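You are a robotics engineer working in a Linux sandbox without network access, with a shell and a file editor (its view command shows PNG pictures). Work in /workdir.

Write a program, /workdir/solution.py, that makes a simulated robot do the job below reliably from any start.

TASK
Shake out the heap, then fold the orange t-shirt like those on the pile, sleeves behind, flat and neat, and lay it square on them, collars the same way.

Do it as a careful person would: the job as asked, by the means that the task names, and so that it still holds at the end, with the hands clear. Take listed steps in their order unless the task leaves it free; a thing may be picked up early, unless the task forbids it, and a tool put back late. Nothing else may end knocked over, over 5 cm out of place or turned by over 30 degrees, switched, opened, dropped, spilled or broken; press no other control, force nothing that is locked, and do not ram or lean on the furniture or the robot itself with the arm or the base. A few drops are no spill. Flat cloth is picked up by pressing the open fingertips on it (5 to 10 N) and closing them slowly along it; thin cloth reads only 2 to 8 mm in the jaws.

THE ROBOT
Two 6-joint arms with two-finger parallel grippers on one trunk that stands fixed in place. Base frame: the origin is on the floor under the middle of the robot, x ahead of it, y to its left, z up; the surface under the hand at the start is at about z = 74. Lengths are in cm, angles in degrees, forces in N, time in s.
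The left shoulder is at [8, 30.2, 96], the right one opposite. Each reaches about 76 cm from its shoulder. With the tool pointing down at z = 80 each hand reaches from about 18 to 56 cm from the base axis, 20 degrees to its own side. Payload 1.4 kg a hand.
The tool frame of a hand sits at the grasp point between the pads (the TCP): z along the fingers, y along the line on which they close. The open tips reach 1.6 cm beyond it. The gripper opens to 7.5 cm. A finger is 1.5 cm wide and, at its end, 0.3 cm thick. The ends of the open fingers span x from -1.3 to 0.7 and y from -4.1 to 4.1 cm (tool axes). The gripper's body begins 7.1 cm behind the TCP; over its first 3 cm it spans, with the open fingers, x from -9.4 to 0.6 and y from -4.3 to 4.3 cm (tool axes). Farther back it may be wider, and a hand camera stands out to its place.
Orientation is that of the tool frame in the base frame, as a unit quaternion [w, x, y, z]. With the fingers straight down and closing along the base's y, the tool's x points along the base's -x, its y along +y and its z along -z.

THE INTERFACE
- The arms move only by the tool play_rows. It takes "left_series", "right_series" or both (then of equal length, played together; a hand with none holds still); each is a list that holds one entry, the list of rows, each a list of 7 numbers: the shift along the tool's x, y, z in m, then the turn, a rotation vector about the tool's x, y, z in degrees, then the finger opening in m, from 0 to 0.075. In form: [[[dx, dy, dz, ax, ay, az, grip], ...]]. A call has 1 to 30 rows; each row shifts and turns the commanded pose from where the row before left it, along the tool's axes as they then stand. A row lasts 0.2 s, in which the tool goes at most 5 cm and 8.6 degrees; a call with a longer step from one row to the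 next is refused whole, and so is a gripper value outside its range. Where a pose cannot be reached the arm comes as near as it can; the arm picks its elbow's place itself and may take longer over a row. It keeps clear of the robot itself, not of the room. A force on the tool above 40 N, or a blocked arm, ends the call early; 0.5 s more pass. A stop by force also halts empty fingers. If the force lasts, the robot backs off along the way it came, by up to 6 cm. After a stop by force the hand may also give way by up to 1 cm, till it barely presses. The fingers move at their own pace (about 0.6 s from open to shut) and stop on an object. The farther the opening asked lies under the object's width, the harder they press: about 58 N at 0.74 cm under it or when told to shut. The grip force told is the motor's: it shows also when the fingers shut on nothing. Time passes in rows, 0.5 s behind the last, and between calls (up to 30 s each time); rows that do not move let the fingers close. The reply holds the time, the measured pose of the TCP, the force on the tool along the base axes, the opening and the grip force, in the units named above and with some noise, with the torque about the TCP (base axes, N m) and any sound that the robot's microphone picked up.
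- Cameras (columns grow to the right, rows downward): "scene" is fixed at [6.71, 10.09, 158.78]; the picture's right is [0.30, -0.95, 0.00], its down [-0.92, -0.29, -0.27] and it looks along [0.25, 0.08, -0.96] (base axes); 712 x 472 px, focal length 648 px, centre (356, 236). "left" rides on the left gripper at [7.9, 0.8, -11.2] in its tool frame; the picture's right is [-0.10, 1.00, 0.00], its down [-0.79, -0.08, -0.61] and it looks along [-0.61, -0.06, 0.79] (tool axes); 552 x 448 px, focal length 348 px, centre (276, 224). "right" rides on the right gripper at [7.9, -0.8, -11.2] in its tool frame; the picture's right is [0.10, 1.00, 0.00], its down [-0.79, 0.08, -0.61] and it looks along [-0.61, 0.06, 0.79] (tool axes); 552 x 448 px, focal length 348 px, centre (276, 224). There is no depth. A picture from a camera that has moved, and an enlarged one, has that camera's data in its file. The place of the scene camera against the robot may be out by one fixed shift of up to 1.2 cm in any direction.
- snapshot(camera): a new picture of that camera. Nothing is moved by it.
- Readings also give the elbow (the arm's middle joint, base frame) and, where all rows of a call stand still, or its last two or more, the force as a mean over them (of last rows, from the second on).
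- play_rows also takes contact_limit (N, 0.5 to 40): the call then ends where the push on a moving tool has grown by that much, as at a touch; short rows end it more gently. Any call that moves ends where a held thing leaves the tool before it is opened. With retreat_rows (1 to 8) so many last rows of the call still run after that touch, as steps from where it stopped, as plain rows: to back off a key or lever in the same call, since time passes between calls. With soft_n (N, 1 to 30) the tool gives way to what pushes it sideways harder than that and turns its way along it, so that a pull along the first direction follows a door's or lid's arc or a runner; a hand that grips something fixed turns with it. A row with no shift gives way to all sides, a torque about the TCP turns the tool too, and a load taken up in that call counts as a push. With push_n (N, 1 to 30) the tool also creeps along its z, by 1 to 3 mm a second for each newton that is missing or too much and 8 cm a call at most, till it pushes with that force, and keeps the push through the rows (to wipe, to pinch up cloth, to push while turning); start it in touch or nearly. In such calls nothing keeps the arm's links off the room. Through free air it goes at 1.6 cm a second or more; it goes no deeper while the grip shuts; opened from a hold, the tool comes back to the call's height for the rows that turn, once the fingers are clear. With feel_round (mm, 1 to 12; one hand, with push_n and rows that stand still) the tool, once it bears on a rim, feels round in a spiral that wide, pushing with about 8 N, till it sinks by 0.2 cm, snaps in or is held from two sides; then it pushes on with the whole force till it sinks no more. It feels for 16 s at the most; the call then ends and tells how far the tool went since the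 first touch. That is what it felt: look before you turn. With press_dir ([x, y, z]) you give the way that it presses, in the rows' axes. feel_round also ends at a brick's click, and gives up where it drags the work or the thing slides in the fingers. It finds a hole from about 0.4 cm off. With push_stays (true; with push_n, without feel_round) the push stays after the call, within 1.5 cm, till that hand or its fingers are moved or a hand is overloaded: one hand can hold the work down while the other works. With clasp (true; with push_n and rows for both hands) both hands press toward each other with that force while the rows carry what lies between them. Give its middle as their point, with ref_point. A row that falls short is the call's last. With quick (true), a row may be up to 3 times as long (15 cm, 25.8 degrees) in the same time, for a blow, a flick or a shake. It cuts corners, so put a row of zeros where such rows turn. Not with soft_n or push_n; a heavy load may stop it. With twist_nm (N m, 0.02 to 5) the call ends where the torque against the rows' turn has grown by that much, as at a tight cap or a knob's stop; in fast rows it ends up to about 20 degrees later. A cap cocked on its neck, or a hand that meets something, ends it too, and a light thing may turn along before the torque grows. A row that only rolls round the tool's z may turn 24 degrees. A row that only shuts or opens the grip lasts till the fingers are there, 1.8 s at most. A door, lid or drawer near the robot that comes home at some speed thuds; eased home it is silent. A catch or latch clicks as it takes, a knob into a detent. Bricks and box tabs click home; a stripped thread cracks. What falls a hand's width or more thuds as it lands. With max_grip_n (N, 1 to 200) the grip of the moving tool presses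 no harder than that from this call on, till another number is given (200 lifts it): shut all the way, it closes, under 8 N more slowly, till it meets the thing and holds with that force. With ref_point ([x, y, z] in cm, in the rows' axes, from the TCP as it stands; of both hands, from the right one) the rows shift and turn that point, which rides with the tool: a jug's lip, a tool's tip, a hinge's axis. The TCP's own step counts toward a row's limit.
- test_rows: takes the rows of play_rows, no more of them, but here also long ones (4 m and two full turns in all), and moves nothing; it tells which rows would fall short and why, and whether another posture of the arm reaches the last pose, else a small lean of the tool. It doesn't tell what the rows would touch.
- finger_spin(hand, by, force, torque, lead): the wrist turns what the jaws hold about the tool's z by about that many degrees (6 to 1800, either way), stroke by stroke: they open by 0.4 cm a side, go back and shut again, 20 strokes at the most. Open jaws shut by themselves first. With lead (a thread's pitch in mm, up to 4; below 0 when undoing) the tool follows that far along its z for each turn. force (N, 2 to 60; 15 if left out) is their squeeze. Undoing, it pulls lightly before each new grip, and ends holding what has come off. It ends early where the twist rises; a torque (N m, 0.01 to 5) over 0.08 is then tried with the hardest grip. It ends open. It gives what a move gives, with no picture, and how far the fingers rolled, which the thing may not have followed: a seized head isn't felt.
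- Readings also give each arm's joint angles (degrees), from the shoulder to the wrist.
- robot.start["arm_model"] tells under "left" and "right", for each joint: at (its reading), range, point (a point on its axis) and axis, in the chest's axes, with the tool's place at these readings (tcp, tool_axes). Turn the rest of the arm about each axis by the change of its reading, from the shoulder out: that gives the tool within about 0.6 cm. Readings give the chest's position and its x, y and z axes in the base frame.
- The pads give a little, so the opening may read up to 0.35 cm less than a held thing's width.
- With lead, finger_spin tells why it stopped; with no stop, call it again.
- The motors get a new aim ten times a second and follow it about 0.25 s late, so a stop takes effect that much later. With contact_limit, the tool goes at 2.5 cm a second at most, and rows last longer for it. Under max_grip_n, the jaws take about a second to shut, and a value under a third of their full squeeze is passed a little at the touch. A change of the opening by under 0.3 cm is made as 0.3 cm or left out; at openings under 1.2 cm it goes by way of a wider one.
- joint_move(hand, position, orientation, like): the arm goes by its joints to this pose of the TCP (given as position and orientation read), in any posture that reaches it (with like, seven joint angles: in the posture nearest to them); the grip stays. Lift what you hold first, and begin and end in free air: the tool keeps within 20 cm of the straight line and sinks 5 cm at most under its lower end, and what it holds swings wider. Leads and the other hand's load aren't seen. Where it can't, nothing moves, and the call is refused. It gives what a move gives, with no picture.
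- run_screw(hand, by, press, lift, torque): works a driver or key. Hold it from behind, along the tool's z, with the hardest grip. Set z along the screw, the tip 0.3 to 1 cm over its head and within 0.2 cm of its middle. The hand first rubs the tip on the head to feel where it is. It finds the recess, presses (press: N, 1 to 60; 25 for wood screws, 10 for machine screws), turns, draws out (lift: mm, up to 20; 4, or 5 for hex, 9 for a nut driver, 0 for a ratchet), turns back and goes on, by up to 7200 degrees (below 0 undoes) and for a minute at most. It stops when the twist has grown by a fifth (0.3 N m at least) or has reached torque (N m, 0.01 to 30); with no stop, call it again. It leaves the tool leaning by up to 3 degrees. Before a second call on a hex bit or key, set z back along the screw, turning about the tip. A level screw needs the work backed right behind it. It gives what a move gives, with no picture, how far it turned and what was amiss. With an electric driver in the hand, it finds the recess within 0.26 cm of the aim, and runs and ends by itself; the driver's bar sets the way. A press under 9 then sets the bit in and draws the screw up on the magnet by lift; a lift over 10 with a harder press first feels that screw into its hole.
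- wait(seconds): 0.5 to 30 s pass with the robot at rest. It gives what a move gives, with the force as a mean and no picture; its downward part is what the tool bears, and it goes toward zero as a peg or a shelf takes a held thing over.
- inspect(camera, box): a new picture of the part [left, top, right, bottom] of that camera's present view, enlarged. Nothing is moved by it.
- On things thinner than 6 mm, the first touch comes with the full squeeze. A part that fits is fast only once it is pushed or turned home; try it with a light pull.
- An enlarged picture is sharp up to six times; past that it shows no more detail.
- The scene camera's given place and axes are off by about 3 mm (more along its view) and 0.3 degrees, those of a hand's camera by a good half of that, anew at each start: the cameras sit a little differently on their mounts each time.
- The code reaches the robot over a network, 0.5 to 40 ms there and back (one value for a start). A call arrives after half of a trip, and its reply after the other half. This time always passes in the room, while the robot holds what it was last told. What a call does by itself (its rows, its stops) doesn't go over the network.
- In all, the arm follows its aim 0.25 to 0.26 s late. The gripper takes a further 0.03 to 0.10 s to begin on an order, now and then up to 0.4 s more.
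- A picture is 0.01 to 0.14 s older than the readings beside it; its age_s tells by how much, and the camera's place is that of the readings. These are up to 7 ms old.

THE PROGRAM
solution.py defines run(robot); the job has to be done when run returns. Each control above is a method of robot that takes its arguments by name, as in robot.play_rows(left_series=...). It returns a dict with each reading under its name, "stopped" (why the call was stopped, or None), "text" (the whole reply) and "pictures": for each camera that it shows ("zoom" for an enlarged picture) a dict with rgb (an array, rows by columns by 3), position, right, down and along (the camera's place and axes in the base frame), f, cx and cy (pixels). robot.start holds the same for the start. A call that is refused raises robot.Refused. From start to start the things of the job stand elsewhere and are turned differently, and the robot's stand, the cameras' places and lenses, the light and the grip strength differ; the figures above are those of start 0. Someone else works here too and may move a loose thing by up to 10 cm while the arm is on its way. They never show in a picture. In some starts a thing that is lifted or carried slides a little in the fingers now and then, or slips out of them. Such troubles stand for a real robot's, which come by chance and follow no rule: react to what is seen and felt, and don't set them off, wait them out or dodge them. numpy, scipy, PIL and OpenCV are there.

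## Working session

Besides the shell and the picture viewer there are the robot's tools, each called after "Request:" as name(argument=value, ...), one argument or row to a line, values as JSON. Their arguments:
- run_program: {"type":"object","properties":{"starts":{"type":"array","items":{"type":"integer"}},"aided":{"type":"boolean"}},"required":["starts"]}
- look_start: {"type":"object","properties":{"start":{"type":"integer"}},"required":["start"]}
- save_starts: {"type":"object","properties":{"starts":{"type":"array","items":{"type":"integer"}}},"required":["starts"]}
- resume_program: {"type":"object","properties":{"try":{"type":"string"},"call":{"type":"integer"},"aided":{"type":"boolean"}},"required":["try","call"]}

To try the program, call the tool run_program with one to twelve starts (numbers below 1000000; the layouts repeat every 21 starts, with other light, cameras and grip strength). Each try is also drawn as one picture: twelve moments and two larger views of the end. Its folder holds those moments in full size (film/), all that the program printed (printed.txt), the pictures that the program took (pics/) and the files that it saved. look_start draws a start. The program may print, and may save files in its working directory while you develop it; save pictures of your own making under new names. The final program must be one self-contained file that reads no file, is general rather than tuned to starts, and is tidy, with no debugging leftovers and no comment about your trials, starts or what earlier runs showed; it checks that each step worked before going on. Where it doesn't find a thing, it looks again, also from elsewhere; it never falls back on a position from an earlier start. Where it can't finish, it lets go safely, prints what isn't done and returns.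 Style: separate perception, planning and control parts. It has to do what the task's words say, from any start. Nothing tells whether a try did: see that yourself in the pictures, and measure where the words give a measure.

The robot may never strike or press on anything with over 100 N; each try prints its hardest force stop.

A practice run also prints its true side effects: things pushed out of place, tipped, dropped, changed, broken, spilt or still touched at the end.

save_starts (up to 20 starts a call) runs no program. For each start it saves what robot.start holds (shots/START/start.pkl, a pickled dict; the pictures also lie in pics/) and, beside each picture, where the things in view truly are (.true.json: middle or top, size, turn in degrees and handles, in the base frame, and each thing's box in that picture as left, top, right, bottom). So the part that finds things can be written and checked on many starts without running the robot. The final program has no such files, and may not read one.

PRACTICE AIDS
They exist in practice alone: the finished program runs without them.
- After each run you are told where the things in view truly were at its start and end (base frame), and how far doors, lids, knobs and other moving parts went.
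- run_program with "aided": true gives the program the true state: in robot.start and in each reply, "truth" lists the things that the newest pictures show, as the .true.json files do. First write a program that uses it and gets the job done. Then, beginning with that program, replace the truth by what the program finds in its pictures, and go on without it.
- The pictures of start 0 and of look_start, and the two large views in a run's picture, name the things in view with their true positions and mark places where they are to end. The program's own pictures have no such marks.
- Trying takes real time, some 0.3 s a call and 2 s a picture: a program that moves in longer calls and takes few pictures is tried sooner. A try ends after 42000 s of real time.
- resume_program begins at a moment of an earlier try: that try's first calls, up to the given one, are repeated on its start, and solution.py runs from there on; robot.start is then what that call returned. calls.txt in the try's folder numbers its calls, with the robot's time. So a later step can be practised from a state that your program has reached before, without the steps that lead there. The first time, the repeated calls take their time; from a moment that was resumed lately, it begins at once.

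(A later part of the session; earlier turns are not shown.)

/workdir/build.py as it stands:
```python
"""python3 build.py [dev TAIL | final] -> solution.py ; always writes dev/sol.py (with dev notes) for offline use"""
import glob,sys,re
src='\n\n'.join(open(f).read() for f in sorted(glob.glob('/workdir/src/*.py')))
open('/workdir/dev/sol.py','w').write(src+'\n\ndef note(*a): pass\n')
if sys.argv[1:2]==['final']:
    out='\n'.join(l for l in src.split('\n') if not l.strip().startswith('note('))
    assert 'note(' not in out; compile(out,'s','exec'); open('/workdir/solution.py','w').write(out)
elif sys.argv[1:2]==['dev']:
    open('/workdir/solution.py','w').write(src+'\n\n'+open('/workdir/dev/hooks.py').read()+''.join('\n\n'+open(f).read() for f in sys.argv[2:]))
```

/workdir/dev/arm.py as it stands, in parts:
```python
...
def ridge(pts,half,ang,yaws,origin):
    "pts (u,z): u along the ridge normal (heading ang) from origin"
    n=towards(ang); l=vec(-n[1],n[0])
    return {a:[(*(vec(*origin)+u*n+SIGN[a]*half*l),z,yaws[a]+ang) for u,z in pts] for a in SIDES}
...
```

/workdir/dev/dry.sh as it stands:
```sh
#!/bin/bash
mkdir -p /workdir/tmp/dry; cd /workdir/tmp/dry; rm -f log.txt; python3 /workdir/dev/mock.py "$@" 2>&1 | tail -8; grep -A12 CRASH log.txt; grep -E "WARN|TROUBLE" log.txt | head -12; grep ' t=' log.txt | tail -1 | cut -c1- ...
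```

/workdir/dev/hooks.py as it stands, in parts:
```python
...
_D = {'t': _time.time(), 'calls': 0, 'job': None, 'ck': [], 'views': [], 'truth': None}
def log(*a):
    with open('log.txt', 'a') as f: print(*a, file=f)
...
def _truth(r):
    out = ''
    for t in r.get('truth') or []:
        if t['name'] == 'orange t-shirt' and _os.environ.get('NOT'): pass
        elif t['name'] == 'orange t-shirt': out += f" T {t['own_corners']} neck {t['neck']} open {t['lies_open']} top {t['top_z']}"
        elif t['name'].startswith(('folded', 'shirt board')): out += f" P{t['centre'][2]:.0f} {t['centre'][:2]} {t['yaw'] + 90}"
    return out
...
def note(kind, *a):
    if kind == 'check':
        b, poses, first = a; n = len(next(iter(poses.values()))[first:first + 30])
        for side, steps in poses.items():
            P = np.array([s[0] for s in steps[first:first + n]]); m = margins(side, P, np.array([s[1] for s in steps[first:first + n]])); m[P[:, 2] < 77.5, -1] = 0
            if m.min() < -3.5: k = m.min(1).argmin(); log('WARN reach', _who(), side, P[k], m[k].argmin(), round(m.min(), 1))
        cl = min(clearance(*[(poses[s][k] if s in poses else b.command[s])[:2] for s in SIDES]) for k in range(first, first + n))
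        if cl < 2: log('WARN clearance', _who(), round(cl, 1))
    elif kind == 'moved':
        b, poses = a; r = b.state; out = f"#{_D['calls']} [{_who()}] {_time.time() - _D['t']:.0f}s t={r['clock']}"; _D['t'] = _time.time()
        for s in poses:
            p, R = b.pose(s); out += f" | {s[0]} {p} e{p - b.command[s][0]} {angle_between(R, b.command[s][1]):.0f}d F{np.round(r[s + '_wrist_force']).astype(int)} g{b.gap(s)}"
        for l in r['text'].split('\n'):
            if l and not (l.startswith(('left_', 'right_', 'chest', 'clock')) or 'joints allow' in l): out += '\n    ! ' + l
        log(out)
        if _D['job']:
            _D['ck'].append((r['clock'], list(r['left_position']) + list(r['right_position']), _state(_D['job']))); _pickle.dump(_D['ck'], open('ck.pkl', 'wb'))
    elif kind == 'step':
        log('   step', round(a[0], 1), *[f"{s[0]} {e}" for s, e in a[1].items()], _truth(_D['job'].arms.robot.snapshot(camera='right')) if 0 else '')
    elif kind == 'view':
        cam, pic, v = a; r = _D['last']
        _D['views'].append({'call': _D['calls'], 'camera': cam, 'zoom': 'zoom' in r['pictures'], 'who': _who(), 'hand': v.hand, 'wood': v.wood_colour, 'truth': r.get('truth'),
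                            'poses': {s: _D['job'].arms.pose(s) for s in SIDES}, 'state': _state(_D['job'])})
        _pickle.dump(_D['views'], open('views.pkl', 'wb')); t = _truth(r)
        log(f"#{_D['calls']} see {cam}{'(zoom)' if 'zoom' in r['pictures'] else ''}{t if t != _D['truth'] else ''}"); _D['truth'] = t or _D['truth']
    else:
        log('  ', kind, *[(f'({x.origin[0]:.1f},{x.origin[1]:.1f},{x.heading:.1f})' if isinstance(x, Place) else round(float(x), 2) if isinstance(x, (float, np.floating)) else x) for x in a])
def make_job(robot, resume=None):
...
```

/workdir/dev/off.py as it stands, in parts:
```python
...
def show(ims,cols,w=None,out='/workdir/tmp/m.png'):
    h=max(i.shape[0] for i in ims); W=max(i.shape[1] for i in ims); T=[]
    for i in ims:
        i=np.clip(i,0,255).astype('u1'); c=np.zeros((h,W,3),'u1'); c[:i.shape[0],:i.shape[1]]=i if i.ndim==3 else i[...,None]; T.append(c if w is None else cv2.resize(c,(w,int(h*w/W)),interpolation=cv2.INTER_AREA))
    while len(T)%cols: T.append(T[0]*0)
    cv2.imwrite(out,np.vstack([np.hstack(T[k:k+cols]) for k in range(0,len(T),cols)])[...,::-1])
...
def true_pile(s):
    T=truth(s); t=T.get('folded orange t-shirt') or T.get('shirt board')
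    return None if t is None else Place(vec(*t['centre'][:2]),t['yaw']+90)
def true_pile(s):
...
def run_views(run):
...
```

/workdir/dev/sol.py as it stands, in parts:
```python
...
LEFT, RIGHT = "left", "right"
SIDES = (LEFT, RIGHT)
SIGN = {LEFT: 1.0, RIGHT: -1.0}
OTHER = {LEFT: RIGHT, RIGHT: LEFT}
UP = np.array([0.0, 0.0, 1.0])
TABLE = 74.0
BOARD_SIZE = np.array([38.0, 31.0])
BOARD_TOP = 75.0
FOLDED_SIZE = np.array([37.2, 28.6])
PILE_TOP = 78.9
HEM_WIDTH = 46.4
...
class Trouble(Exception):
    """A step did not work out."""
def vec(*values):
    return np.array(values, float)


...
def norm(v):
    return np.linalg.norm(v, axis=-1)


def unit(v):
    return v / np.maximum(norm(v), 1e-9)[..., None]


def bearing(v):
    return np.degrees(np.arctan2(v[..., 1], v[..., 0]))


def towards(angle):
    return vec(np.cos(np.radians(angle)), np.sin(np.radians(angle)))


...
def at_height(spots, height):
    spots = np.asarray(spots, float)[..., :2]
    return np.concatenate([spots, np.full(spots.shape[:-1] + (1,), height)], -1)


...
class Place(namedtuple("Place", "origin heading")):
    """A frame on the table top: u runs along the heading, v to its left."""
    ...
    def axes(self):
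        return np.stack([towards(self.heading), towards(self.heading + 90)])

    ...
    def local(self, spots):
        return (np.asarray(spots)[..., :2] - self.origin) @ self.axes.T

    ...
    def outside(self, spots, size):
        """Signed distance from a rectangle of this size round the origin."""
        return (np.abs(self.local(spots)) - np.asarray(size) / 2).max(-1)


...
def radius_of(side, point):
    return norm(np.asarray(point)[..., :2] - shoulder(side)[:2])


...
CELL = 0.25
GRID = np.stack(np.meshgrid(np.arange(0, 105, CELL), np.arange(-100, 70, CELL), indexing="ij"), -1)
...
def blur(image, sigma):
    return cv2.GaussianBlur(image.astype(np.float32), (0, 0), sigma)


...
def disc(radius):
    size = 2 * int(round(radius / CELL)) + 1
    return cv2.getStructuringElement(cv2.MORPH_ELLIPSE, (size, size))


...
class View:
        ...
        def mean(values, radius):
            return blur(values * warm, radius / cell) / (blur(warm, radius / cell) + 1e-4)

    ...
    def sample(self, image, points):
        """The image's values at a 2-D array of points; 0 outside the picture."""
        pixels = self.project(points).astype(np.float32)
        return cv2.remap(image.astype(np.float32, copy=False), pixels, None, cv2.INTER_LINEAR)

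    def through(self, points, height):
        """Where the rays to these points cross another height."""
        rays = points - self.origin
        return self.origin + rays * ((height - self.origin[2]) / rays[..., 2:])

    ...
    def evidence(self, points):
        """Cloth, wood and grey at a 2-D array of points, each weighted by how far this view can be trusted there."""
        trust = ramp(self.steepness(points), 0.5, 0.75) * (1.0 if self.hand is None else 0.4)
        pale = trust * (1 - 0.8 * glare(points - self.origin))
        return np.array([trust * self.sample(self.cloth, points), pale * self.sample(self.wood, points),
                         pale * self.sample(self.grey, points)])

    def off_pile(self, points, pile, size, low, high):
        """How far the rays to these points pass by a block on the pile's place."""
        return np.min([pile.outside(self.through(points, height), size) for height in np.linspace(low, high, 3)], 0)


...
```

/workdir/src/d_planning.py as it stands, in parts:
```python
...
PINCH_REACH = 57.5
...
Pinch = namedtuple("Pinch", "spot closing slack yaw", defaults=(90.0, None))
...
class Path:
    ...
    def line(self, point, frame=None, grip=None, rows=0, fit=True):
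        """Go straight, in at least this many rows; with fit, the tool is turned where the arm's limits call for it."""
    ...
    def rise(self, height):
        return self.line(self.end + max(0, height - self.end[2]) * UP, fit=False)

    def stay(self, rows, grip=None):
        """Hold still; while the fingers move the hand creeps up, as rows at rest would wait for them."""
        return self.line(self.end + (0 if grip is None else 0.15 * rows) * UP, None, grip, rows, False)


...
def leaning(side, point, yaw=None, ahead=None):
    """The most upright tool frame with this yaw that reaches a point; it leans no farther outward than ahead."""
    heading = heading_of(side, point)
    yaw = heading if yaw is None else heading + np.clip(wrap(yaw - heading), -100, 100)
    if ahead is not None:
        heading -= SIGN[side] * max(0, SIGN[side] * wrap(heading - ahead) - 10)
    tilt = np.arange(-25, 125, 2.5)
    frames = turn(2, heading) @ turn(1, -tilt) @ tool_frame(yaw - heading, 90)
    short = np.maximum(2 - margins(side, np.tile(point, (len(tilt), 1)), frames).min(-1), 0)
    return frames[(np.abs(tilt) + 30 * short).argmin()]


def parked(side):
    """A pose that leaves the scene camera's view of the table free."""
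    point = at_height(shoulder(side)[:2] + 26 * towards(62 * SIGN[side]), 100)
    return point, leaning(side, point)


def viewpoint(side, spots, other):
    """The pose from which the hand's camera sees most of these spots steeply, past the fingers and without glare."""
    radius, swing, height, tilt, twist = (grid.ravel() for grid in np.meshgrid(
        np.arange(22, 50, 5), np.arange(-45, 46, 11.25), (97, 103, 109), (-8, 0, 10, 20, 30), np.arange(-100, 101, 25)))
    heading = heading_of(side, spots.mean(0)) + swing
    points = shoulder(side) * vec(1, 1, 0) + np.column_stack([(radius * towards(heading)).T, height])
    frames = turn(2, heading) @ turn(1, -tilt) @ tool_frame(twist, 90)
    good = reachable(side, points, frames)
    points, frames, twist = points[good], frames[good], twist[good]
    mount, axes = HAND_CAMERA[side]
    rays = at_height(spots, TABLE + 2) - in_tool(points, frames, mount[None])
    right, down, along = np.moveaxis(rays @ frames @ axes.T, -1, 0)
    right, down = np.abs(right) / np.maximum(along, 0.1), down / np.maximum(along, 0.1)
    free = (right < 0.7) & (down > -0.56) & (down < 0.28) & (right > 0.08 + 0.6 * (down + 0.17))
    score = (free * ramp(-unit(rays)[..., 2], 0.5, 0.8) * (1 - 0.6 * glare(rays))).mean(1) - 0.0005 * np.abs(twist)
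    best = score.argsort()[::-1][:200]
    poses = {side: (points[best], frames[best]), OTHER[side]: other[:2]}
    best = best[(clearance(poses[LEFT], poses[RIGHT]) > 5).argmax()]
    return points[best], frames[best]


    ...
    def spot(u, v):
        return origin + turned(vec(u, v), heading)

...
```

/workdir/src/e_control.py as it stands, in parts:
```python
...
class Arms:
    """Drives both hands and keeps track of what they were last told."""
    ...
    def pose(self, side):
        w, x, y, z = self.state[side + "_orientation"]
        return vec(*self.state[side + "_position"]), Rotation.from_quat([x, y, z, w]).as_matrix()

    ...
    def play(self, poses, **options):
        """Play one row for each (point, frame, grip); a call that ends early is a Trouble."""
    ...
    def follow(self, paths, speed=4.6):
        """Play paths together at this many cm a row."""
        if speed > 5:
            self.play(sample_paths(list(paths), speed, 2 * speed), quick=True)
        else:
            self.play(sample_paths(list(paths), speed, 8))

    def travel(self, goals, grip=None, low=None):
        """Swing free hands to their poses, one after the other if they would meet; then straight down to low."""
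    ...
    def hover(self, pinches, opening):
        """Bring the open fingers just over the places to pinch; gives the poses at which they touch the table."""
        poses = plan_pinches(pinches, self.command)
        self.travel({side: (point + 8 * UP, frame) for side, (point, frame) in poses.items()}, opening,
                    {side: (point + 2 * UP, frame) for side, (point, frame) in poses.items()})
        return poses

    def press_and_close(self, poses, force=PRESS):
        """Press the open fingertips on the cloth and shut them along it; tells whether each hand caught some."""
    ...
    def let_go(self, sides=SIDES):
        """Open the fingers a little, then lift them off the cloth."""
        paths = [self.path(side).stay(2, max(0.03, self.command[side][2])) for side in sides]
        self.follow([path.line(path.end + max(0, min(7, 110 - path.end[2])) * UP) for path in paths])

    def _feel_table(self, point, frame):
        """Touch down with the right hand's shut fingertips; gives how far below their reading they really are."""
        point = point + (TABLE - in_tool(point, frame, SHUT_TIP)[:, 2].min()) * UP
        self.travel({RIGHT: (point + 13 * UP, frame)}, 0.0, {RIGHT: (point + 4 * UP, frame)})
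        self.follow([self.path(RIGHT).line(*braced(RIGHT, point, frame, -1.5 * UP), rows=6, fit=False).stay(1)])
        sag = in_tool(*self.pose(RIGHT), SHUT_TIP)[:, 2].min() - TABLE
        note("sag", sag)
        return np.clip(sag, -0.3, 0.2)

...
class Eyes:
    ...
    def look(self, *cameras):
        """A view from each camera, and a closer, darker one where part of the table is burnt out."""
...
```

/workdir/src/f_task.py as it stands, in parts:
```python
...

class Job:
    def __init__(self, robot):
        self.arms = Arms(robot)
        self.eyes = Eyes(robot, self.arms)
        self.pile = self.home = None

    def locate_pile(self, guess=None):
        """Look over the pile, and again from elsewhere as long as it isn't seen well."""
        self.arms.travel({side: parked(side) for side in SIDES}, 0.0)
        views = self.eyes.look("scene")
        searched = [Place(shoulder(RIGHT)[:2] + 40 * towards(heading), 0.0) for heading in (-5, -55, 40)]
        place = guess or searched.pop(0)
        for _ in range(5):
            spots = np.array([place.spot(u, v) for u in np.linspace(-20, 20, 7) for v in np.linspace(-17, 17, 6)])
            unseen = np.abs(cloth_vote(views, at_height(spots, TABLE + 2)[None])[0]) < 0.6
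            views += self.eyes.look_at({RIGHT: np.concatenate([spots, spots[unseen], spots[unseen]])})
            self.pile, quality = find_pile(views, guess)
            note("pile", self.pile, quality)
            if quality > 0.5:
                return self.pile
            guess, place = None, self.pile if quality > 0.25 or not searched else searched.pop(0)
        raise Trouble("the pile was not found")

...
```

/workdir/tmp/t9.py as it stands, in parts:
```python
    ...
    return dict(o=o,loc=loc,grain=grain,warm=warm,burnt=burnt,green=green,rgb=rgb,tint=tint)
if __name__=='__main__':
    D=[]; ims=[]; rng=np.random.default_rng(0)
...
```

```bash
cd /workdir && cat > src/c_shirt.py <<'E'
def near_edge(views):
    """How far ahead the table begins in front of the robot."""
    points = at_height(np.stack(np.mgrid[8:32:0.5, -8:44:2], -1), TABLE)
    cloth, wood, grey = sum(view.evidence(points) for view in views)
    return np.median(points[np.cumsum(cloth + wood - grey, 0).argmin(0), 0, 0])


class Outline:
    """The patch that the loose shirt covers, seen from above at some height."""

    def __init__(self, views, pile, height=TABLE + 0.6):
        points, self.views = at_height(GRID, height), views
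        cloth, other = np.zeros((2,) + GRID.shape[:2])
        for view in views:
            colours = view.evidence(points) * (view.off_pile(points, pile, FOLDED_SIZE + 2.5, BOARD_TOP, PILE_TOP) > 0)
            cloth, other = cloth + colours[0], other + colours[1] + 0.5 * colours[2]
        self.seen = cloth + other > 0.15
        mask = np.uint8(self.seen & (blur(cloth - other, 0.3 / CELL) > 0))
        mask = cv2.morphologyEx(cv2.morphologyEx(mask, cv2.MORPH_OPEN, disc(0.75)), cv2.MORPH_CLOSE, disc(0.75))
        labels, count = ndimage.label(mask)
        sizes = np.bincount(labels[(GRID[..., 0] > 16) & (GRID[..., 0] < 75)], minlength=count + 1)[1:]
        if not count or sizes.max() * CELL ** 2 < 40:
            raise Trouble("the shirt is not in sight")
        self.mask = ndimage.binary_fill_holes(labels == sizes.argmax() + 1)
        self.spots = GRID[self.mask]
        contour = max(cv2.findContours(np.uint8(self.mask), cv2.RETR_EXTERNAL, cv2.CHAIN_APPROX_NONE)[0], key=len)[:, 0]
        self.rim = GRID[contour[:, 1], contour[:, 0]]
        note("outline", self)

    def inward(self, spot, radius=6.0):
        """The direction in which the cloth lies from a spot on its rim."""
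        return unit(self.spots[norm(self.spots - spot) < radius].mean(0) - spot)

    def tip(self, direction, near=None):
        """The point of the cloth that juts out farthest in a direction; with near, within a hand's breadth of that."""
        rim = self.rim if near is None else self.rim[norm(self.rim - near) < 7]
        if not len(rim):
            raise Trouble("a corner of the shirt is not where it was put")
        reach = rim @ direction
        front = rim[reach > reach.max() - 0.4]
        return front[norm(front - np.median(front, 0)).argmin()]

    def hem(self):
        """The two ends, left one first, of a straight edge of the hem's length that faces the robot, or None."""
        left, right = (self.tip(towards(180 - 52 * SIGN[side]), None) for side in SIDES)
        front = self.rim[self.rim[:, 0] < self.rim[:, 0].min() + 24]
        best, least = None, 1.0
        for slant in range(-30, 31, 5):
            place = Place(vec(0, 0), slant)
            u, v = place.local(front).T
            near = u < u.min() + 9
            left, right = (front[near][(SIGN[side] * 0.8 * v - u)[near].argmax()] for side in SIDES)
            place, width = Place((left + right) / 2, bearing(left - right) - 90), norm(left - right)
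            u, v = place.local(self.spots).T
            edge = np.array([u[np.abs(v - part * width) < 1].min(initial=9) for part in np.linspace(-0.45, 0.45, 15)])
            body = np.mean([np.ptp(v[np.abs(u - depth) < 0.5]) if (np.abs(u - depth) < 0.5).any() else 0 for depth in (5, 10)])
            misfit = max(abs(width - 44) / 7, np.abs(edge).max() / 4.5, abs(body - width) / 8)
            if misfit < least:
                best, least = (left, right), misfit
        note("hem", best, least)
        return best
E
python3 - <<'E'
s=open('/workdir/src/c_shirt.py').read()
s=s.replace("        left, right = (self.tip(towards(180 - 52 * SIGN[side]), None) for side in SIDES)\n","")
open('/workdir/src/c_shirt.py','w').write(s)

s=open('/workdir/src/d_planning.py').read()
a=s.index('def viewpoint(')
s=s[:a]+'''def ridge(place, half, steps):
    """For both hands the points of a way given as (u, height) on a place's axis, the hands this far to either side."""
    return {side: [at_height(place.spot(u, SIGN[side] * half), height) for u, height in steps] for side in SIDES}


'''+s[a:]
open('/workdir/src/d_planning.py','w').write(s)

s=open('/workdir/src/e_control.py').read()
a=s.index('    def _feel_table(')
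s=s[:a]+'''    def span(self):
        return norm(self.pose(LEFT)[0] - self.pose(RIGHT)[0])

    def carry(self, ways, yaw=0.0, speed=4.6, rest=0):
        """Take what the hands hold along these points, the tools as upright as they can be, and rest some rows."""
        paths = []
        for side, points in ways.items():
            path = self.path(side).rise(TABLE + 3)
            for point in points:
                path.line(point, leaning(side, point, yaw, yaw))
            paths.append(path.stay(rest))
        self.follow(paths, speed)

    def whip(self, ways, yaw=0.0):
        """Throw what the hands hold through these points, one quick row for each."""
        poses = {side: [] for side in ways}
        for side, points in ways.items():
            _, frame, grip = self.command[side]
            for point in points:
                spin = Rotation.from_matrix(frame.T @ leaning(side, point, yaw, yaw)).as_rotvec(degrees=True)
                frame = frame @ Rotation.from_rotvec(spin * min(1, 20 / max(norm(spin), 1e-6)), degrees=True).as_matrix()
                poses[side].append((point, frame, grip))
        self.play(poses, quick=True)

    def tauten(self, place, height):
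        """Draw the hands apart till the cloth holds them back; gives the distance between them."""
        half = norm(self.command[LEFT][0] - self.command[RIGHT][0]) / 2
        while half < 41 and 2 * half - self.span() < 2.4:
            half += 1.8
            self.carry(ridge(place, half, [(0, height)]), place.heading, speed=1.8)
        note("taut", 2 * half, self.span())
        return self.span() - 0.3 * (2 * half - self.span())

'''+s[a:]
open('/workdir/src/e_control.py','w').write(s)

s=open('/workdir/src/f_task.py').read()
s=s.replace('''

class Job:''','''
MIDDLE = 16.0  # the y along which the shirt is spread out
WHIP = [(44, 142), (33, 143), (29, 148), (41, 145), (52, 136), (65, 134), (60, 143), (61, 141), (61, 127), (56, 116),
        (48, 106), (40, 96)]


class Job:''',1)
s=s.replace("        self.pile = self.home = None\n","        self.pile = self.home = self.edge = None\n")
s=s.replace("""        views = self.eyes.look("scene")
        searched""","""        views = self.eyes.look("scene")
        self.edge = self.edge or near_edge(views)
        searched""")
s+='''
    def outline(self, height=TABLE + 0.6):
        return Outline(self.eyes.look("scene"), self.pile, height)

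    def park(self, sides=SIDES):
        self.arms.travel({side: parked(side) for side in sides}, 0.045)

    def grasp(self, pinches, opening=0.045):
        """Pinch the cloth with one hand or both; tells whether each caught it."""
        poses = self.arms.hover(pinches, opening)
        note("hover", self, pinches)
        return self.arms.press_and_close(poses)

    def grasp_tip(self, side, outline, tip):
        """Pinch the cloth just inside a point of its rim, and deeper inside if that catches nothing."""
        inward = outline.inward(tip)
        for inset in (2.2, 4.0):
            if self.grasp({side: Pinch(tip + inset * inward, bearing(inward))}):
                return
            self.arms.let_go([side])
        raise Trouble("the fingers caught no cloth")

    def pick_up(self):
        """Take the shirt by its rim, wherever that is within easy reach; gives the hand that holds it."""
        self.park()
        outline = self.outline(TABLE + 1.5)
        costs = {side: np.maximum(radius_of(side, outline.rim) - 48, 0) + 2 * np.maximum(self.edge + 11 - outline.rim[:, 0], 0)
                 + 3 * np.maximum(8 - self.pile.outside(outline.rim, BOARD_SIZE), 0) + 0.1 * norm(outline.rim - vec(38, 0))
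                 + 3 * (side == LEFT) for side in SIDES}
        side = min(SIDES, key=lambda side: costs[side].min())
        self.grasp_tip(side, outline, outline.rim[costs[side].argmin()])
        return side

    def shake(self, side):
        """Shake the shirt out as it hangs from one hand."""
        top = vec(36, 10 - 4 * SIGN[side], 146)
        self.arms.carry({side: [self.arms.command[side][0] + 15 * UP, top]}, None, speed=8)
        self.arms.whip({side: [top - 9 * UP, top, top - 9 * UP, top, top]}, None)

    def take_tail(self, holder, length):
        """Trail the hanging shirt over the table and take its lowest point with the other hand."""
        taker, trail = OTHER[holder], Place(vec(max(34, self.edge + 13), 8), 78 * SIGN[holder])
        for _ in range(3):
            reach = min(40, length - 18)
            self.arms.carry({holder: [at_height(trail.spot(-12), min(146, TABLE + length + 12)),
                                      at_height(trail.spot(reach), TABLE + max(15, length - reach - 6))]}, None, speed=6)
            outline = self.outline()
            tip = outline.tip(-trail.axes[0])
            note("tail", tip)
            if radius_of(taker, tip) < PINCH_REACH - 2 and self.pile.outside(tip, BOARD_SIZE) > 6:
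                return self.grasp_tip(taker, outline, tip)
            length -= trail.local(tip)[0]
        raise Trouble("the shirt's end did not come within reach")

    def take_two_ends(self):
        """Shake the shirt out and get two of its farthest ends into the hands."""
        first = self.pick_up()
        second = OTHER[first]
        self.shake(first)
        self.take_tail(first, 60)
        self.arms.carry({second: [vec(36, 10 + 8 * SIGN[second], 112)], first: [vec(38, 10 + 22 * SIGN[first], 104)]}, None, speed=6)
        self.arms.let_go([first])
        self.park([first])
        self.shake(second)
        self.take_tail(second, 76)

    def hang(self, least):
        """Lift the shirt between the hands and stretch it; gives the distance between them."""
        place = Place(vec(31, MIDDLE), 0.0)
        self.arms.carry(ridge(place, least / 2, [(4, 112), (0, 138)]), speed=6)
        return self.arms.tauten(place, 138)

    def lay_away(self, span):
        """Lay the hanging shirt down with its lowest edge toward the robot, still holding it; gives its outline."""
        place, depth = Place(vec(max(30, self.edge + 9), MIDDLE), 0.0), np.interp(span, (45, 60, 70, 75), (66, 58, 51, 46))
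        far = 69 - place.origin[0]
        for _ in range(3):
            steps = [(-2, min(146, TABLE + depth + 9)), (1, TABLE + depth), (far - 3, TABLE + depth - 0.9 * (far - 4)), (far, 84)]
            self.arms.carry(ridge(place, span / 2 - 0.4, steps[:1]), rest=3)
            self.arms.carry(ridge(place, span / 2 - 0.4, steps[1:]))
            outline = self.outline()
            landed = place.local(outline.tip(vec(-1, 0)))[0]
            note("landed", landed)
            if -5 < landed < 14:
                return outline
            depth -= landed - 2
        raise Trouble("the shirt's lower edge did not come within reach")

    def grasp_hem(self, corners):
        place = Place(np.mean(corners, 0), bearing(corners[0] - corners[1]) - 90)
        return self.grasp({side: Pinch(corner + vec(2.0, -1.5 * SIGN[side]) @ place.axes, place.heading + 90, 40, place.heading)
                           for side, corner in zip(SIDES, corners)})

    def find_hem(self):
        """Go from corner to corner of the shirt till the hands hold both ends of its hem; gives their distance."""
        span = self.hang(56)
        for _ in range(5):
            outline = self.lay_away(span)
            corners = outline.hem()
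            if corners:
                self.arms.let_go()
                if not self.grasp_hem(corners):
                    raise Trouble("a corner of the hem was missed")
                span = self.hang(norm(corners[0] - corners[1]) - 4)
                if span < HEM_WIDTH + 1:
                    return span
            else:
                tip = outline.tip(vec(-1, 0))
                side = LEFT if tip[1] > MIDDLE else RIGHT
                self.arms.let_go([side])
                self.grasp_tip(side, outline, tip)
                span = self.hang(42)
        raise Trouble("the hem was not found")

    def fling(self, span):
        """Whip the shirt out by its hem and let it land flat, collar away."""
        place, half = Place(vec(0, MIDDLE), 0.0), span / 2 + 0.3
        hem = max(24, self.edge + 2)
        self.arms.carry(ridge(place, half, [(56, 145)]), rest=3)
        self.arms.whip(ridge(place, half, WHIP))
        self.arms.carry(ridge(place, half - 0.3, [(hem + 3, 80), (hem, 77.3)]), speed=3.5)
        self.arms.let_go()
        self.park()
'''
open('/workdir/src/f_task.py','w').write(s)

s=open('/workdir/dev/hooks.py').read()
s=s.replace("    elif kind == 'step':","""    elif kind == 'outline': pass
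    elif kind == 'hover':
        log('   hover', *[f"{s[0]} {p.spot} c{p.closing:.0f}" for s, p in a[1].items()])
        if not _os.environ.get('NOHOVER'):
            a[0].eyes.look(*a[1]); _D['views'][-1]['pinches'] = {s: tuple(p) for s, p in a[1].items()}; _pickle.dump(_D['views'], open('views.pkl', 'wb'))
    elif kind == 'step':""")
open('/workdir/dev/hooks.py','w').write(s)

s=open('/workdir/src/d_planning.py').read()
s=s.replace("    if ahead is not None:\n        heading -=","    if ahead is not None:\n        heading -=")
open('/workdir/src/d_planning.py','w').write(s)
E
cat > dev/t_a.py <<'E'
def go(robot):
    job = make_job(robot)
    job.home = job.locate_pile(); note('edge', job.edge)
    job.take_two_ends()
    span = job.find_hem()
    job.fling(span)
    job.outline()
E
cat > tmp/fake2.py <<'E'
find_pile=lambda views,guess=None:(guess or Place(*true_pile(START)),1.0)
_k=[0]
def _hem(self):
    _k[0]+=1
    return None if _k[0]%2 else (vec(31,39),vec(31,-7))
Outline.hem=_hem
Outline.tip=lambda self,d,near=None: self.rim[norm(self.rim-vec(33,8)).argmin()]
def _t(self,place,h):
    half=[37,33,21.5][min(_k[0],2)]; self.carry(ridge(place,half+1.5,[(0,h)]),place.heading); return 2*half
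Arms.tauten=_t
E
python3 build.py dev dev/t_a.py; for s in 1 10 18; do bash dev/dry.sh $s /workdir/tmp/fake2.py; grep edge tmp/dry/log.txt; done
```

```text
#58 [travel<park<fling] 0s t=86.9 | l [ 18.2  53.  100. ] e[
   edge 18.5
#52 [travel<park<fling] 0s t=87.1 | l [ 18.2  53.  100. ] e[
   edge 25.0
#58 [travel<park<fling] 0s t=88.7 | l [ 18.2  53.  100. ] e[
   edge 17.5
```

Request:
run_program(
  starts=[42,43,45,47,48,49,51,53,55,58,60,61],
  aided=true,
)

```text
start 42: the program ran to its end; ended at 99 s after 67 calls; force stops 0; side effects: none; picture: runs/038_start42/film.png
truly, at the start (base frame, cm): orange t-shirt middle [32.4, 16.4, 78.6], its own corners (two of the hem, then the upper outer ends) [[42.2, 12.1, 74.2], [39.0, 14.0, 74.1], [42.0, 20.3, 77.0], [41.9, 18.9, 74.4]], the middle of its top edge [26.6, 18.5, 81.9], 12% lying open; folded orange t-shirt middle [47.3, -39.5, 77.9], turned -107.0 degrees; folded orange t-shirt middle [46.9, -38.7, 76.0], turned -109.0 degrees; shirt board middle [47.2, -39.2, 74.5], turned -108.0 degrees
truly, at the end (base frame, cm): orange t-shirt middle [56.7, 16.2, 74.5], its own corners (two of the hem, then the upper outer ends) [[25.0, -4.9, 74.1], [22.9, 36.0, 74.5], [76.6, 38.8, 74.1], [78.1, -2.6, 76.1]], the middle of its top edge [86.8, 15.4, 74.2], 87% lying open; folded orange t-shirt middle [47.3, -39.5, 77.9], turned -107.0 degrees; folded orange t-shirt middle [46.9, -38.7, 76.0], turned -109.0 degrees; shirt board middle [47.2, -39.2, 74.5], turned -108.0 degrees
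truly, parts that move: left curtain slides from 0 (shut) to 806 (open) mm: 644.6 at the start, 644.6 to 644.6 on the way, 644.6 at the end

start 43: the program ran to its end; ended at 71 s after 39 calls; force stops 0; side effects: promo tee is still touched; picture: runs/038_start43/film.png
truly, at the start (base frame, cm): orange t-shirt middle [32.4, 16.3, 78.6], its own corners (two of the hem, then the upper outer ends) [[42.2, 12.1, 74.2], [39.0, 14.0, 74.1], [42.0, 20.3, 77.0], [41.9, 18.9, 74.4]], the middle of its top edge [26.6, 18.4, 81.9], 12% lying open
truly, at the end (base frame, cm): orange t-shirt middle [60.9, 7.0, 75.5], its own corners (two of the hem, then the upper outer ends) [[51.0, 15.9, 76.1], [69.7, 48.4, 75.1], [50.3, -0.1, 74.4], [56.0, -15.1, 74.1]], the middle of its top edge [67.3, -9.7, 74.2], 32% lying open; shirt board middle [45.7, -33.5, 74.5], turned -80.0 degrees; folded orange t-shirt middle [45.9, -33.7, 77.9], turned -79.0 degrees; folded orange t-shirt middle [45.1, -33.3, 76.0], turned -82.0 degrees
truly, parts that move: left curtain slides from 0 (shut) to 806 (open) mm: 644.6 at the start, 644.6 to 644.6 on the way, 644.6 at the end

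start 45: the program ran to its end; ended at 136 s after 100 calls; force stops 0; side effects: promo tee is still touched; picture: runs/038_start45/film.png
truly, at the start (base frame, cm): orange t-shirt middle [31.4, 23.5, 78.1], its own corners (two of the hem, then the upper outer ends) [[21.9, 22.2, 74.9], [32.2, 25.7, 74.1], [22.7, 12.8, 74.8], [23.8, 29.9, 74.1]], the middle of its top edge [42.0, 20.1, 74.4], 12% lying open; folded orange t-shirt middle [49.6, -30.2, 77.9], turned -73.0 degrees; folded orange t-shirt middle [48.8, -29.8, 76.0], turned -76.0 degrees; shirt board middle [49.4, -30.0, 74.5], turned -75.0 degrees
truly, at the end (base frame, cm): orange t-shirt middle [58.8, 18.5, 76.7], its own corners (two of the hem, then the upper outer ends) [[28.8, 3.8, 74.2], [39.9, 38.1, 89.3], [60.3, 39.5, 76.0], [65.4, -13.6, 75.8]], the middle of its top edge [65.9, 12.5, 74.6], 49% lying open; folded orange t-shirt middle [49.6, -30.2, 77.9], turned -73.0 degrees; folded orange t-shirt middle [48.8, -29.8, 76.0], turned -76.0 degrees; shirt board middle [49.4, -30.0, 74.5], turned -75.0 degrees

start 47: the program ran to its end; ended at 104 s after 69 calls; force stops 0; side effects: none; picture: runs/038_start47/film.png
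truly, at the start (base frame, cm): orange t-shirt middle [27.6, 20.5, 78.1], its own corners (two of the hem, then the upper outer ends) [[37.1, 21.8, 74.9], [26.8, 18.3, 74.1], [36.3, 31.2, 74.8], [35.2, 14.1, 74.1]], the middle of its top edge [17.0, 23.9, 74.4], 12% lying open; folded orange t-shirt middle [46.4, -31.7, 77.9], turned -77.0 degrees; folded orange t-shirt middle [45.7, -31.3, 76.0], turned -79.0 degrees
truly, at the end (base frame, cm): orange t-shirt middle [58.0, 16.7, 74.5], its own corners (two of the hem, then the upper outer ends) [[22.4, -7.7, 74.2], [23.3, 38.3, 74.2], [77.9, 44.2, 74.9], [80.7, -6.6, 74.4]], the middle of its top edge [86.2, 18.1, 72.2], 88% lying open; folded orange t-shirt middle [46.4, -31.7, 77.9], turned -77.0 degrees; folded orange t-shirt middle [45.7, -31.3, 76.0], turned -79.0 degrees; shirt board middle [46.2, -31.5, 74.5], turned -78.0 degrees

start 48: the program ran to its end; ended at 107 s after 71 calls; force stops 0; side effects: none; picture: runs/038_start48/film.png
truly, at the start (base frame, cm): orange t-shirt middle [31.4, 18.5, 78.1], its own corners (two of the hem, then the upper outer ends) [[21.9, 17.2, 74.9], [32.2, 20.7, 74.1], [22.7, 7.8, 74.8], [23.8, 24.9, 74.1]], the middle of its top edge [42.0, 15.1, 74.4], 12% lying open; folded orange t-shirt middle [51.0, -35.1, 77.9], turned -98.0 degrees; folded orange t-shirt middle [50.5, -34.4, 76.0], turned -101.0 degrees; shirt board middle [50.9, -34.8, 74.5], turned -100.0 degrees
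truly, at the end (base frame, cm): orange t-shirt middle [56.2, 17.1, 74.5], its own corners (two of the hem, then the upper outer ends) [[20.7, 38.2, 74.2], [23.4, -6.5, 75.0], [77.7, -8.0, 74.1], [72.7, 44.9, 75.0]], the middle of its top edge [86.9, 17.4, 74.2], 90% lying open; folded orange t-shirt middle [51.0, -35.1, 77.9], turned -98.0 degrees; folded orange t-shirt middle [50.5, -34.4, 76.0], turned -101.0 degrees
truly, parts that move: left curtain slides from 0 (shut) to 806 (open) mm: 644.6 at the start, 644.6 to 644.6 on the way, 644.6 at the end

start 49: the program ran to its end; ended at 70 s after 40 calls; force stops 0; side effects: promo tee is still touched; picture: runs/038_start49/film.png
truly, at the start (base frame, cm): orange t-shirt middle [27.6, 20.5, 78.1], its own corners (two of the hem, then the upper outer ends) [[37.1, 21.8, 74.9], [26.8, 18.3, 74.1], [36.3, 31.2, 74.8], [35.2, 14.1, 74.1]], the middle of its top edge [17.0, 23.9, 74.4], 12% lying open; folded orange t-shirt middle [40.9, -32.3, 77.9], turned -88.0 degrees; folded orange t-shirt middle [40.3, -31.7, 76.0], turned -91.0 degrees; shirt board middle [40.8, -32.0, 74.5], turned -89.0 degrees
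truly, at the end (base frame, cm): orange t-shirt middle [61.6, 22.7, 75.5], its own corners (two of the hem, then the upper outer ends) [[72.8, 21.5, 74.2], [66.6, 54.3, 75.9], [66.4, 53.3, 74.9], [65.9, -14.7, 75.4]], the middle of its top edge [52.5, 20.2, 74.2], 30% lying open; shirt board middle [40.8, -32.0, 74.5], turned -89.0 degrees; folded orange t-shirt middle [40.9, -32.3, 77.9], turned -88.0 degrees; folded orange t-shirt middle [40.3, -31.7, 76.0], turned -91.0 degrees
truly, parts that move: left curtain slides from 0 (shut) to 806 (open) mm: 644.6 at the start, 644.6 to 644.6 on the way, 644.6 at the end

start 51: the program ran to its end; ended at 163 s after 117 calls; force stops 0; side effects: promo tee is still touched; picture: runs/038_start51/film.png
truly, at the start (base frame, cm): orange t-shirt middle [31.6, 17.6, 78.6], its own corners (two of the hem, then the upper outer ends) [[21.8, 21.9, 74.2], [25.0, 20.0, 74.1], [22.0, 13.7, 77.0], [22.1, 15.0, 74.4]], the middle of its top edge [37.4, 15.5, 81.9], 12% lying open
truly, at the end (base frame, cm): orange t-shirt middle [34.0, 14.7, 128.8], its own corners (two of the hem, then the upper outer ends) [[39.2, 32.2, 101.2], [33.3, 47.1, 132.2], [30.9, 11.0, 127.5], [33.5, 19.3, 120.1]], the middle of its top edge [32.0, -12.3, 134.5], 14% lying open

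start 53: the program ran to its end; ended at 101 s after 66 calls; force stops 0; side effects: none; picture: runs/038_start53/film.png
truly, at the start (base frame, cm): orange t-shirt middle [32.4, 16.4, 78.6], its own corners (two of the hem, then the upper outer ends) [[42.2, 12.1, 74.2], [39.0, 14.0, 74.1], [42.0, 20.3, 77.0], [41.9, 18.9, 74.4]], the middle of its top edge [26.6, 18.5, 81.9], 12% lying open; folded orange t-shirt middle [43.7, -33.4, 77.9], turned -98.0 degrees; folded orange t-shirt middle [43.2, -32.8, 76.0], turned -101.0 degrees; shirt board middle [43.6, -33.2, 74.5], turned -99.0 degrees
truly, at the end (base frame, cm): orange t-shirt middle [57.7, 15.6, 74.5], its own corners (two of the hem, then the upper outer ends) [[25.4, -5.4, 74.1], [23.5, 37.5, 74.8], [73.4, 36.7, 75.4], [75.7, -7.8, 75.2]], the middle of its top edge [88.2, 16.5, 74.2], 90% lying open; folded orange t-shirt middle [43.7, -33.4, 77.9], turned -98.0 degrees; folded orange t-shirt middle [43.2, -32.8, 76.0], turned -101.0 degrees; shirt board middle [43.6, -33.2, 74.5], turned -99.0 degrees

start 55: the program ran to its end; ended at 147 s after 108 calls; force stops 0; side effects: none; picture: runs/038_start55/film.png
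truly, at the start (base frame, cm): orange t-shirt middle [31.6, 22.6, 78.6], its own corners (two of the hem, then the upper outer ends) [[21.8, 26.9, 74.2], [25.0, 25.0, 74.1], [22.0, 18.7, 77.0], [22.1, 20.1, 74.4]], the middle of its top edge [37.4, 20.5, 81.9], 12% lying open; folded orange t-shirt middle [43.3, -31.9, 77.9], turned -79.0 degrees; folded orange t-shirt middle [42.6, -31.5, 76.0], turned -82.0 degrees; shirt board middle [43.2, -31.7, 74.5], turned -81.0 degrees
truly, at the end (base frame, cm): orange t-shirt middle [59.4, 17.2, 74.6], its own corners (two of the hem, then the upper outer ends) [[24.3, -7.0, 74.2], [24.8, 38.2, 74.2], [79.9, 33.5, 77.6], [80.7, -9.6, 74.9]], the middle of its top edge [88.5, 21.9, 74.2], 83% lying open; folded orange t-shirt middle [43.3, -31.9, 77.9], turned -79.0 degrees; folded orange t-shirt middle [42.6, -31.5, 76.0], turned -82.0 degrees; shirt board middle [43.2, -31.7, 74.5], turned -81.0 degrees

start 58: the program ran to its end; ended at 153 s after 102 calls; force stops 0; side effects: promo tee is still touched; picture: runs/038_start58/film.png
truly, at the start (base frame, cm): orange t-shirt middle [32.6, 15.5, 78.1], its own corners (two of the hem, then the upper outer ends) [[42.1, 16.8, 74.9], [31.8, 13.3, 74.1], [41.3, 26.2, 74.8], [40.2, 9.1, 74.1]], the middle of its top edge [22.0, 18.9, 74.4], 12% lying open; folded orange t-shirt middle [50.0, -31.1, 77.9], turned -70.0 degrees; folded orange t-shirt middle [49.2, -30.8, 76.0], turned -73.0 degrees; shirt board middle [49.7, -30.9, 74.5], turned -71.0 degrees
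truly, at the end (base frame, cm): orange t-shirt middle [33.9, 21.3, 116.4], its own corners (two of the hem, then the upper outer ends) [[31.7, -9.4, 105.2], [32.9, -10.5, 133.6], [34.9, 43.0, 136.0], [39.7, 24.8, 83.8]], the middle of its top edge [35.8, 47.3, 112.6], 16% lying open
truly, parts that move: brown carton left wall turns from 90 (shut) to 0 (open) degrees: 2 at the start, 2 to 2 on the way, 2 at the end; left curtain slides from 0 (shut) to 806 (open) mm: 644.6 at the start, 644.6 to 644.6 on the way, 644.6 at the end

start 60: the program ran to its end; ended at 124 s after 80 calls; force stops 0; side effects: none; picture: runs/038_start60/film.png
truly, at the start (base frame, cm): orange t-shirt middle [27.6, 15.5, 78.1], its own corners (two of the hem, then the upper outer ends) [[37.1, 16.8, 74.9], [26.8, 13.3, 74.1], [36.3, 26.2, 74.8], [35.2, 9.1, 74.1]], the middle of its top edge [17.0, 18.9, 74.4], 12% lying open; folded orange t-shirt middle [39.6, -36.6, 77.9], turned -77.0 degrees; folded orange t-shirt middle [38.9, -36.1, 76.0], turned -80.0 degrees; shirt board middle [39.4, -36.4, 74.5], turned -78.0 degrees
truly, at the end (base frame, cm): orange t-shirt middle [57.5, 18.3, 74.7], its own corners (two of the hem, then the upper outer ends) [[22.4, -4.4, 74.2], [25.1, 35.4, 74.1], [78.5, 40.3, 75.5], [76.1, -9.6, 74.1]], the middle of its top edge [85.7, 21.1, 73.8], 81% lying open; folded orange t-shirt middle [39.6, -36.6, 77.9], turned -77.0 degrees; folded orange t-shirt middle [38.9, -36.2, 76.0], turned -80.0 degrees; shirt board middle [39.4, -36.4, 74.5], turned -78.0 degrees

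start 61: the program ran to its end; ended at 104 s after 74 calls; force stops 0; side effects: none; picture: runs/038_start61/film.png
truly, at the start (base frame, cm): orange t-shirt middle [31.4, 23.5, 78.1], its own corners (two of the hem, then the upper outer ends) [[21.9, 22.2, 74.9], [32.2, 25.7, 74.1], [22.7, 12.8, 74.8], [23.8, 29.9, 74.1]], the middle of its top edge [42.0, 20.1, 74.4], 12% lying open; folded orange t-shirt middle [46.2, -31.5, 77.9], turned -66.0 degrees; folded orange t-shirt middle [45.4, -31.3, 76.0], turned -68.0 degrees; shirt board middle [45.9, -31.4, 74.5], turned -67.0 degrees
truly, at the end (base frame, cm): orange t-shirt middle [58.4, 16.4, 74.5], its own corners (two of the hem, then the upper outer ends) [[22.5, 37.5, 75.4], [23.9, -6.5, 75.0], [78.0, 0.2, 76.4], [76.2, 41.7, 75.9]], the middle of its top edge [89.5, 16.3, 74.2], 88% lying open; folded orange t-shirt middle [46.2, -31.5, 77.9], turned -66.0 degrees; folded orange t-shirt middle [45.4, -31.3, 76.0], turned -68.0 degrees; shirt board middle [45.9, -31.4, 74.5], turned -67.0 degrees
truly, parts that move: left curtain slides from 0 (shut) to 806 (open) mm: 644.6 at the start, 644.6 to 644.6 on the way, 644.6 at the end
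```

```bash
cd /workdir
for s in 42 43 45 47 48 49 51 53 55 58 60 61; do echo "== $s: $(grep -E '^   (taut|landed|hem|tail)|TROUBLE|CRASH|WARN|    ! ' runs/038_start$s/log.txt | sed 's/array//g; s/  */ /g' | cut -c1-110 | tr '\n' ';')"; done
cat > dev/sheet.py <<'E'
"python3 dev/sheet.py WHO RUN... : top views of the scene pictures taken in WHO"
from off import *
def ortho(v,z=74.6,x=(12,95),y=(-30,62),s=3.3):
    P=at_height(np.stack(np.meshgrid(np.arange(x[1],x[0],-1/s),np.arange(y[1],y[0],-1/s),indexing='ij'),-1),z)
    im=np.ascontiguousarray(v.sample(v.rgb,P).clip(0,255).astype('u1'))
    return im,(lambda p:(int(round((y[1]-p[1])*s)),int(round((x[1]-p[0])*s))))
def shirt_truth(r): return next((t for t in r['truth'] or [] if t['name']=='orange t-shirt'),None)
def groups(run,who):
    R=run_views(run); out=[]
    for k,r in enumerate(R):
        if r['camera']=='scene' and not r['zoom'] and any(w in r['who'] for w in who.split(',')):
            out.append([r]+([R[k+1]] if k+1<len(R) and R[k+1]['zoom'] else []))
    return out
def pile_of(r): return Place(*r['state']['job']['pile'][1:])
if __name__=='__main__':
    ims=[]
    for run in sys.argv[2:]:
        for g in groups(run,sys.argv[1]):
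            V=[r['load']() for r in g]; im,px=ortho(V[0]); t=shirt_truth(g[0])
            try:
                o=Outline(V,pile_of(g[0]))
                for p in o.rim[::3]: cv2.circle(im,px(p),0,(0,255,255),-1)
            except Trouble: pass
            if t:
                for k,c in enumerate(t['own_corners']+[t['neck']]):
                    q=V[0].through(vec(*c)[None],74.6)[0]; cv2.circle(im,px(q),3,[(0,0,255),(0,160,255),(0,160,0),(0,255,0),(255,255,255)][k],-1)
            cv2.putText(im,run.split('start')[1]+' #%d'%g[0]['call'],(4,14),0,.5,(255,255,255),1); ims.append(im)
    show(ims,min(6,len(ims)))
E
rm -f tmp/m.png; python3 dev/sheet.py lay_away $(cd runs; ls -d 038_start4[2-9])
```

```text
== 42:  tail [30.2 0.5]; tail [30.5 -2.8]; taut 66.8 63.67; landed 10.0; hem None 1.0; taut 67.2 63.1; landed 3.5; hem (([39.5, 38.8]), ([33.5, -1.8])) 0.59; taut 47.74 43.29;
== 43:  tail [31.8 1. ]; tail [36. -4.5]; taut 66.8 63.41; landed 26.25; landed 14.25;WARN reach carry<lay_away<find_hem left [66. 46.8 62.5] 6 -6.2;WARN reach carry<lay_away<find_hem right [ 66. -14.8 62.5] 6 -5.6; ! left hand out of reach, approached as far as the arm can: row 15 (row 15: the arm is stretched; short by 1.; ! right hand out of reach, approached as far as the arm can: row 15 (row 15: the arm is stretched; short by 1;TROUBLE a move ended early: out of reach;
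== 45:  tail [36. 11.5]; tail [ 40.2 -10.5]; tail [34.2 0.8]; taut 77.6 74.45; landed 8.25; hem None 1.0; taut 63.6 60.67; landed -1.25; hem None 1.0; taut 78.0 74.91; landed 1.5; hem None 1.0; taut 63.6 60.97; landed 0.75; hem (([41.5, 41. ]), ([31.2, 1. ])) 0.66; ! stopped in row 4 (right hand): the held thing left the tool; the commanded pose is now the measured one;TROUBLE a move ended early: stopped in row 4 (right hand): the held thing left the tool; the commanded pose is;
== 47:  tail [37. 3.]; tail [33.8 -7.8]; taut 84.8 81.39; landed 1.25; hem None 1.0; taut 74.4 70.82; landed -1.75; hem (([32. , 38.5]), ([28.2, -6.2])) 0.26; taut 48.11 44.19;
== 48:  tail [23.5 14.2]; tail [ 29. -14.5]; tail [28.5 2. ]; taut 84.8 82.35; landed 0.5; hem None 1.0; taut 70.8 67.66; landed 0.5; hem (([31., 39.]), ([32.2, -5.5])) 0.17; taut 51.32 47.31;
== 49:  tail [34.5 3. ]; tail [36. 0.]; taut 70.4 67.93; landed 27.25; landed 17.0;WARN reach carry<lay_away<find_hem left [66. 49.2 55.4] 6 -17.1;WARN reach carry<lay_away<find_hem right [ 66. -17.2 55.4] 6 -17.0; ! left hand out of reach, approached as far as the arm can: row 10 (row 10: the arm is stretched; short by 0.; ! right hand out of reach, approached as far as the arm can: row 10 (row 10: the arm is stretched; short by 0;TROUBLE a move ended early: out of reach;
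== 51:  tail [36. 27.]; tail [31.2 -0.8]; taut 70.4 67.22; landed 14.5; landed 5.0; hem None 1.0; taut 74.4 71.11; landed 4.25; hem None 1.0; taut 74.4 71.83; landed 5.25; hem None 1.0; taut 70.8 67.86; landed 5.75; hem None 1.0; taut 74.4 71.93; landed 8.25; hem None 1.0; taut 67.2 64.67;TROUBLE the hem was not found;
== 53:  tail [32.5 4.2]; tail [27. -3.]; taut 77.6 73.55; landed 2.25; hem None 1.0; taut 70.8 68.33; landed -0.25; hem (([32.5, 40. ]), ([30.5, -3.2])) 0.36; taut 46.5 43.33;
== 55:  tail [34.2 24.2]; tail [34.5 -3. ]; taut 77.6 73.97; landed 15.5; landed 8.25; hem None 1.0; taut 60.0 57.05; landed -4.0; hem None 1.0; taut 74.4 71.32; landed 3.5; hem None 1.0; taut 70.8 67.93; landed -1.0; hem (([29., 31.]), ([ 34.2, -14. ])) 0.36; taut 48.51 45.58;
== 58:  tail [35.5 1. ]; tail [36.5 -2.5]; taut 70.4 67.28; landed 17.25; landed 7.25; hem (([59.8, 49.5]), ([37.2, 4.2])) 0.93; taut 57.34 54.87; landed 1.0; hem (([31.8, 26. ]), ([ 48., -16.])) 0.81; taut 59.03 56.02; landed 5.75; hem (([35.8, 35.2]), ([ 48.5, -13.5])) 0.91; taut 60.79 57.23; landed 6.0; hem (([39. , 31.8]), ([ 46.5, -13.2])) 0.9; taut 59.62 57.17; landed 5.75; hem (([35.5, 29.5]), ([ 48.2, -12.2])) 0.92; taut 61.25 57.57;TROUBLE the hem was not found;
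== 60:  tail [34. 3.2]; tail [35.8 9.2]; taut 74.0 70.73; landed 5.0; hem None 1.0; taut 63.6 60.63; landed -4.25; hem None 1.0; taut 74.4 71.07; landed -1.0; hem (([30.5, 37.5]), ([32.5, -2.2])) 0.61; taut 43.0 39.74;
== 61:  tail [24.8 19.2]; tail [27. -9.]; taut 81.2 78.23; landed 1.5; hem None 1.0; taut 70.8 68.07; landed 2.0; hem (([32.2, 39.2]), ([34. , -4.8])) 0.38; taut 47.23 44.21;
```

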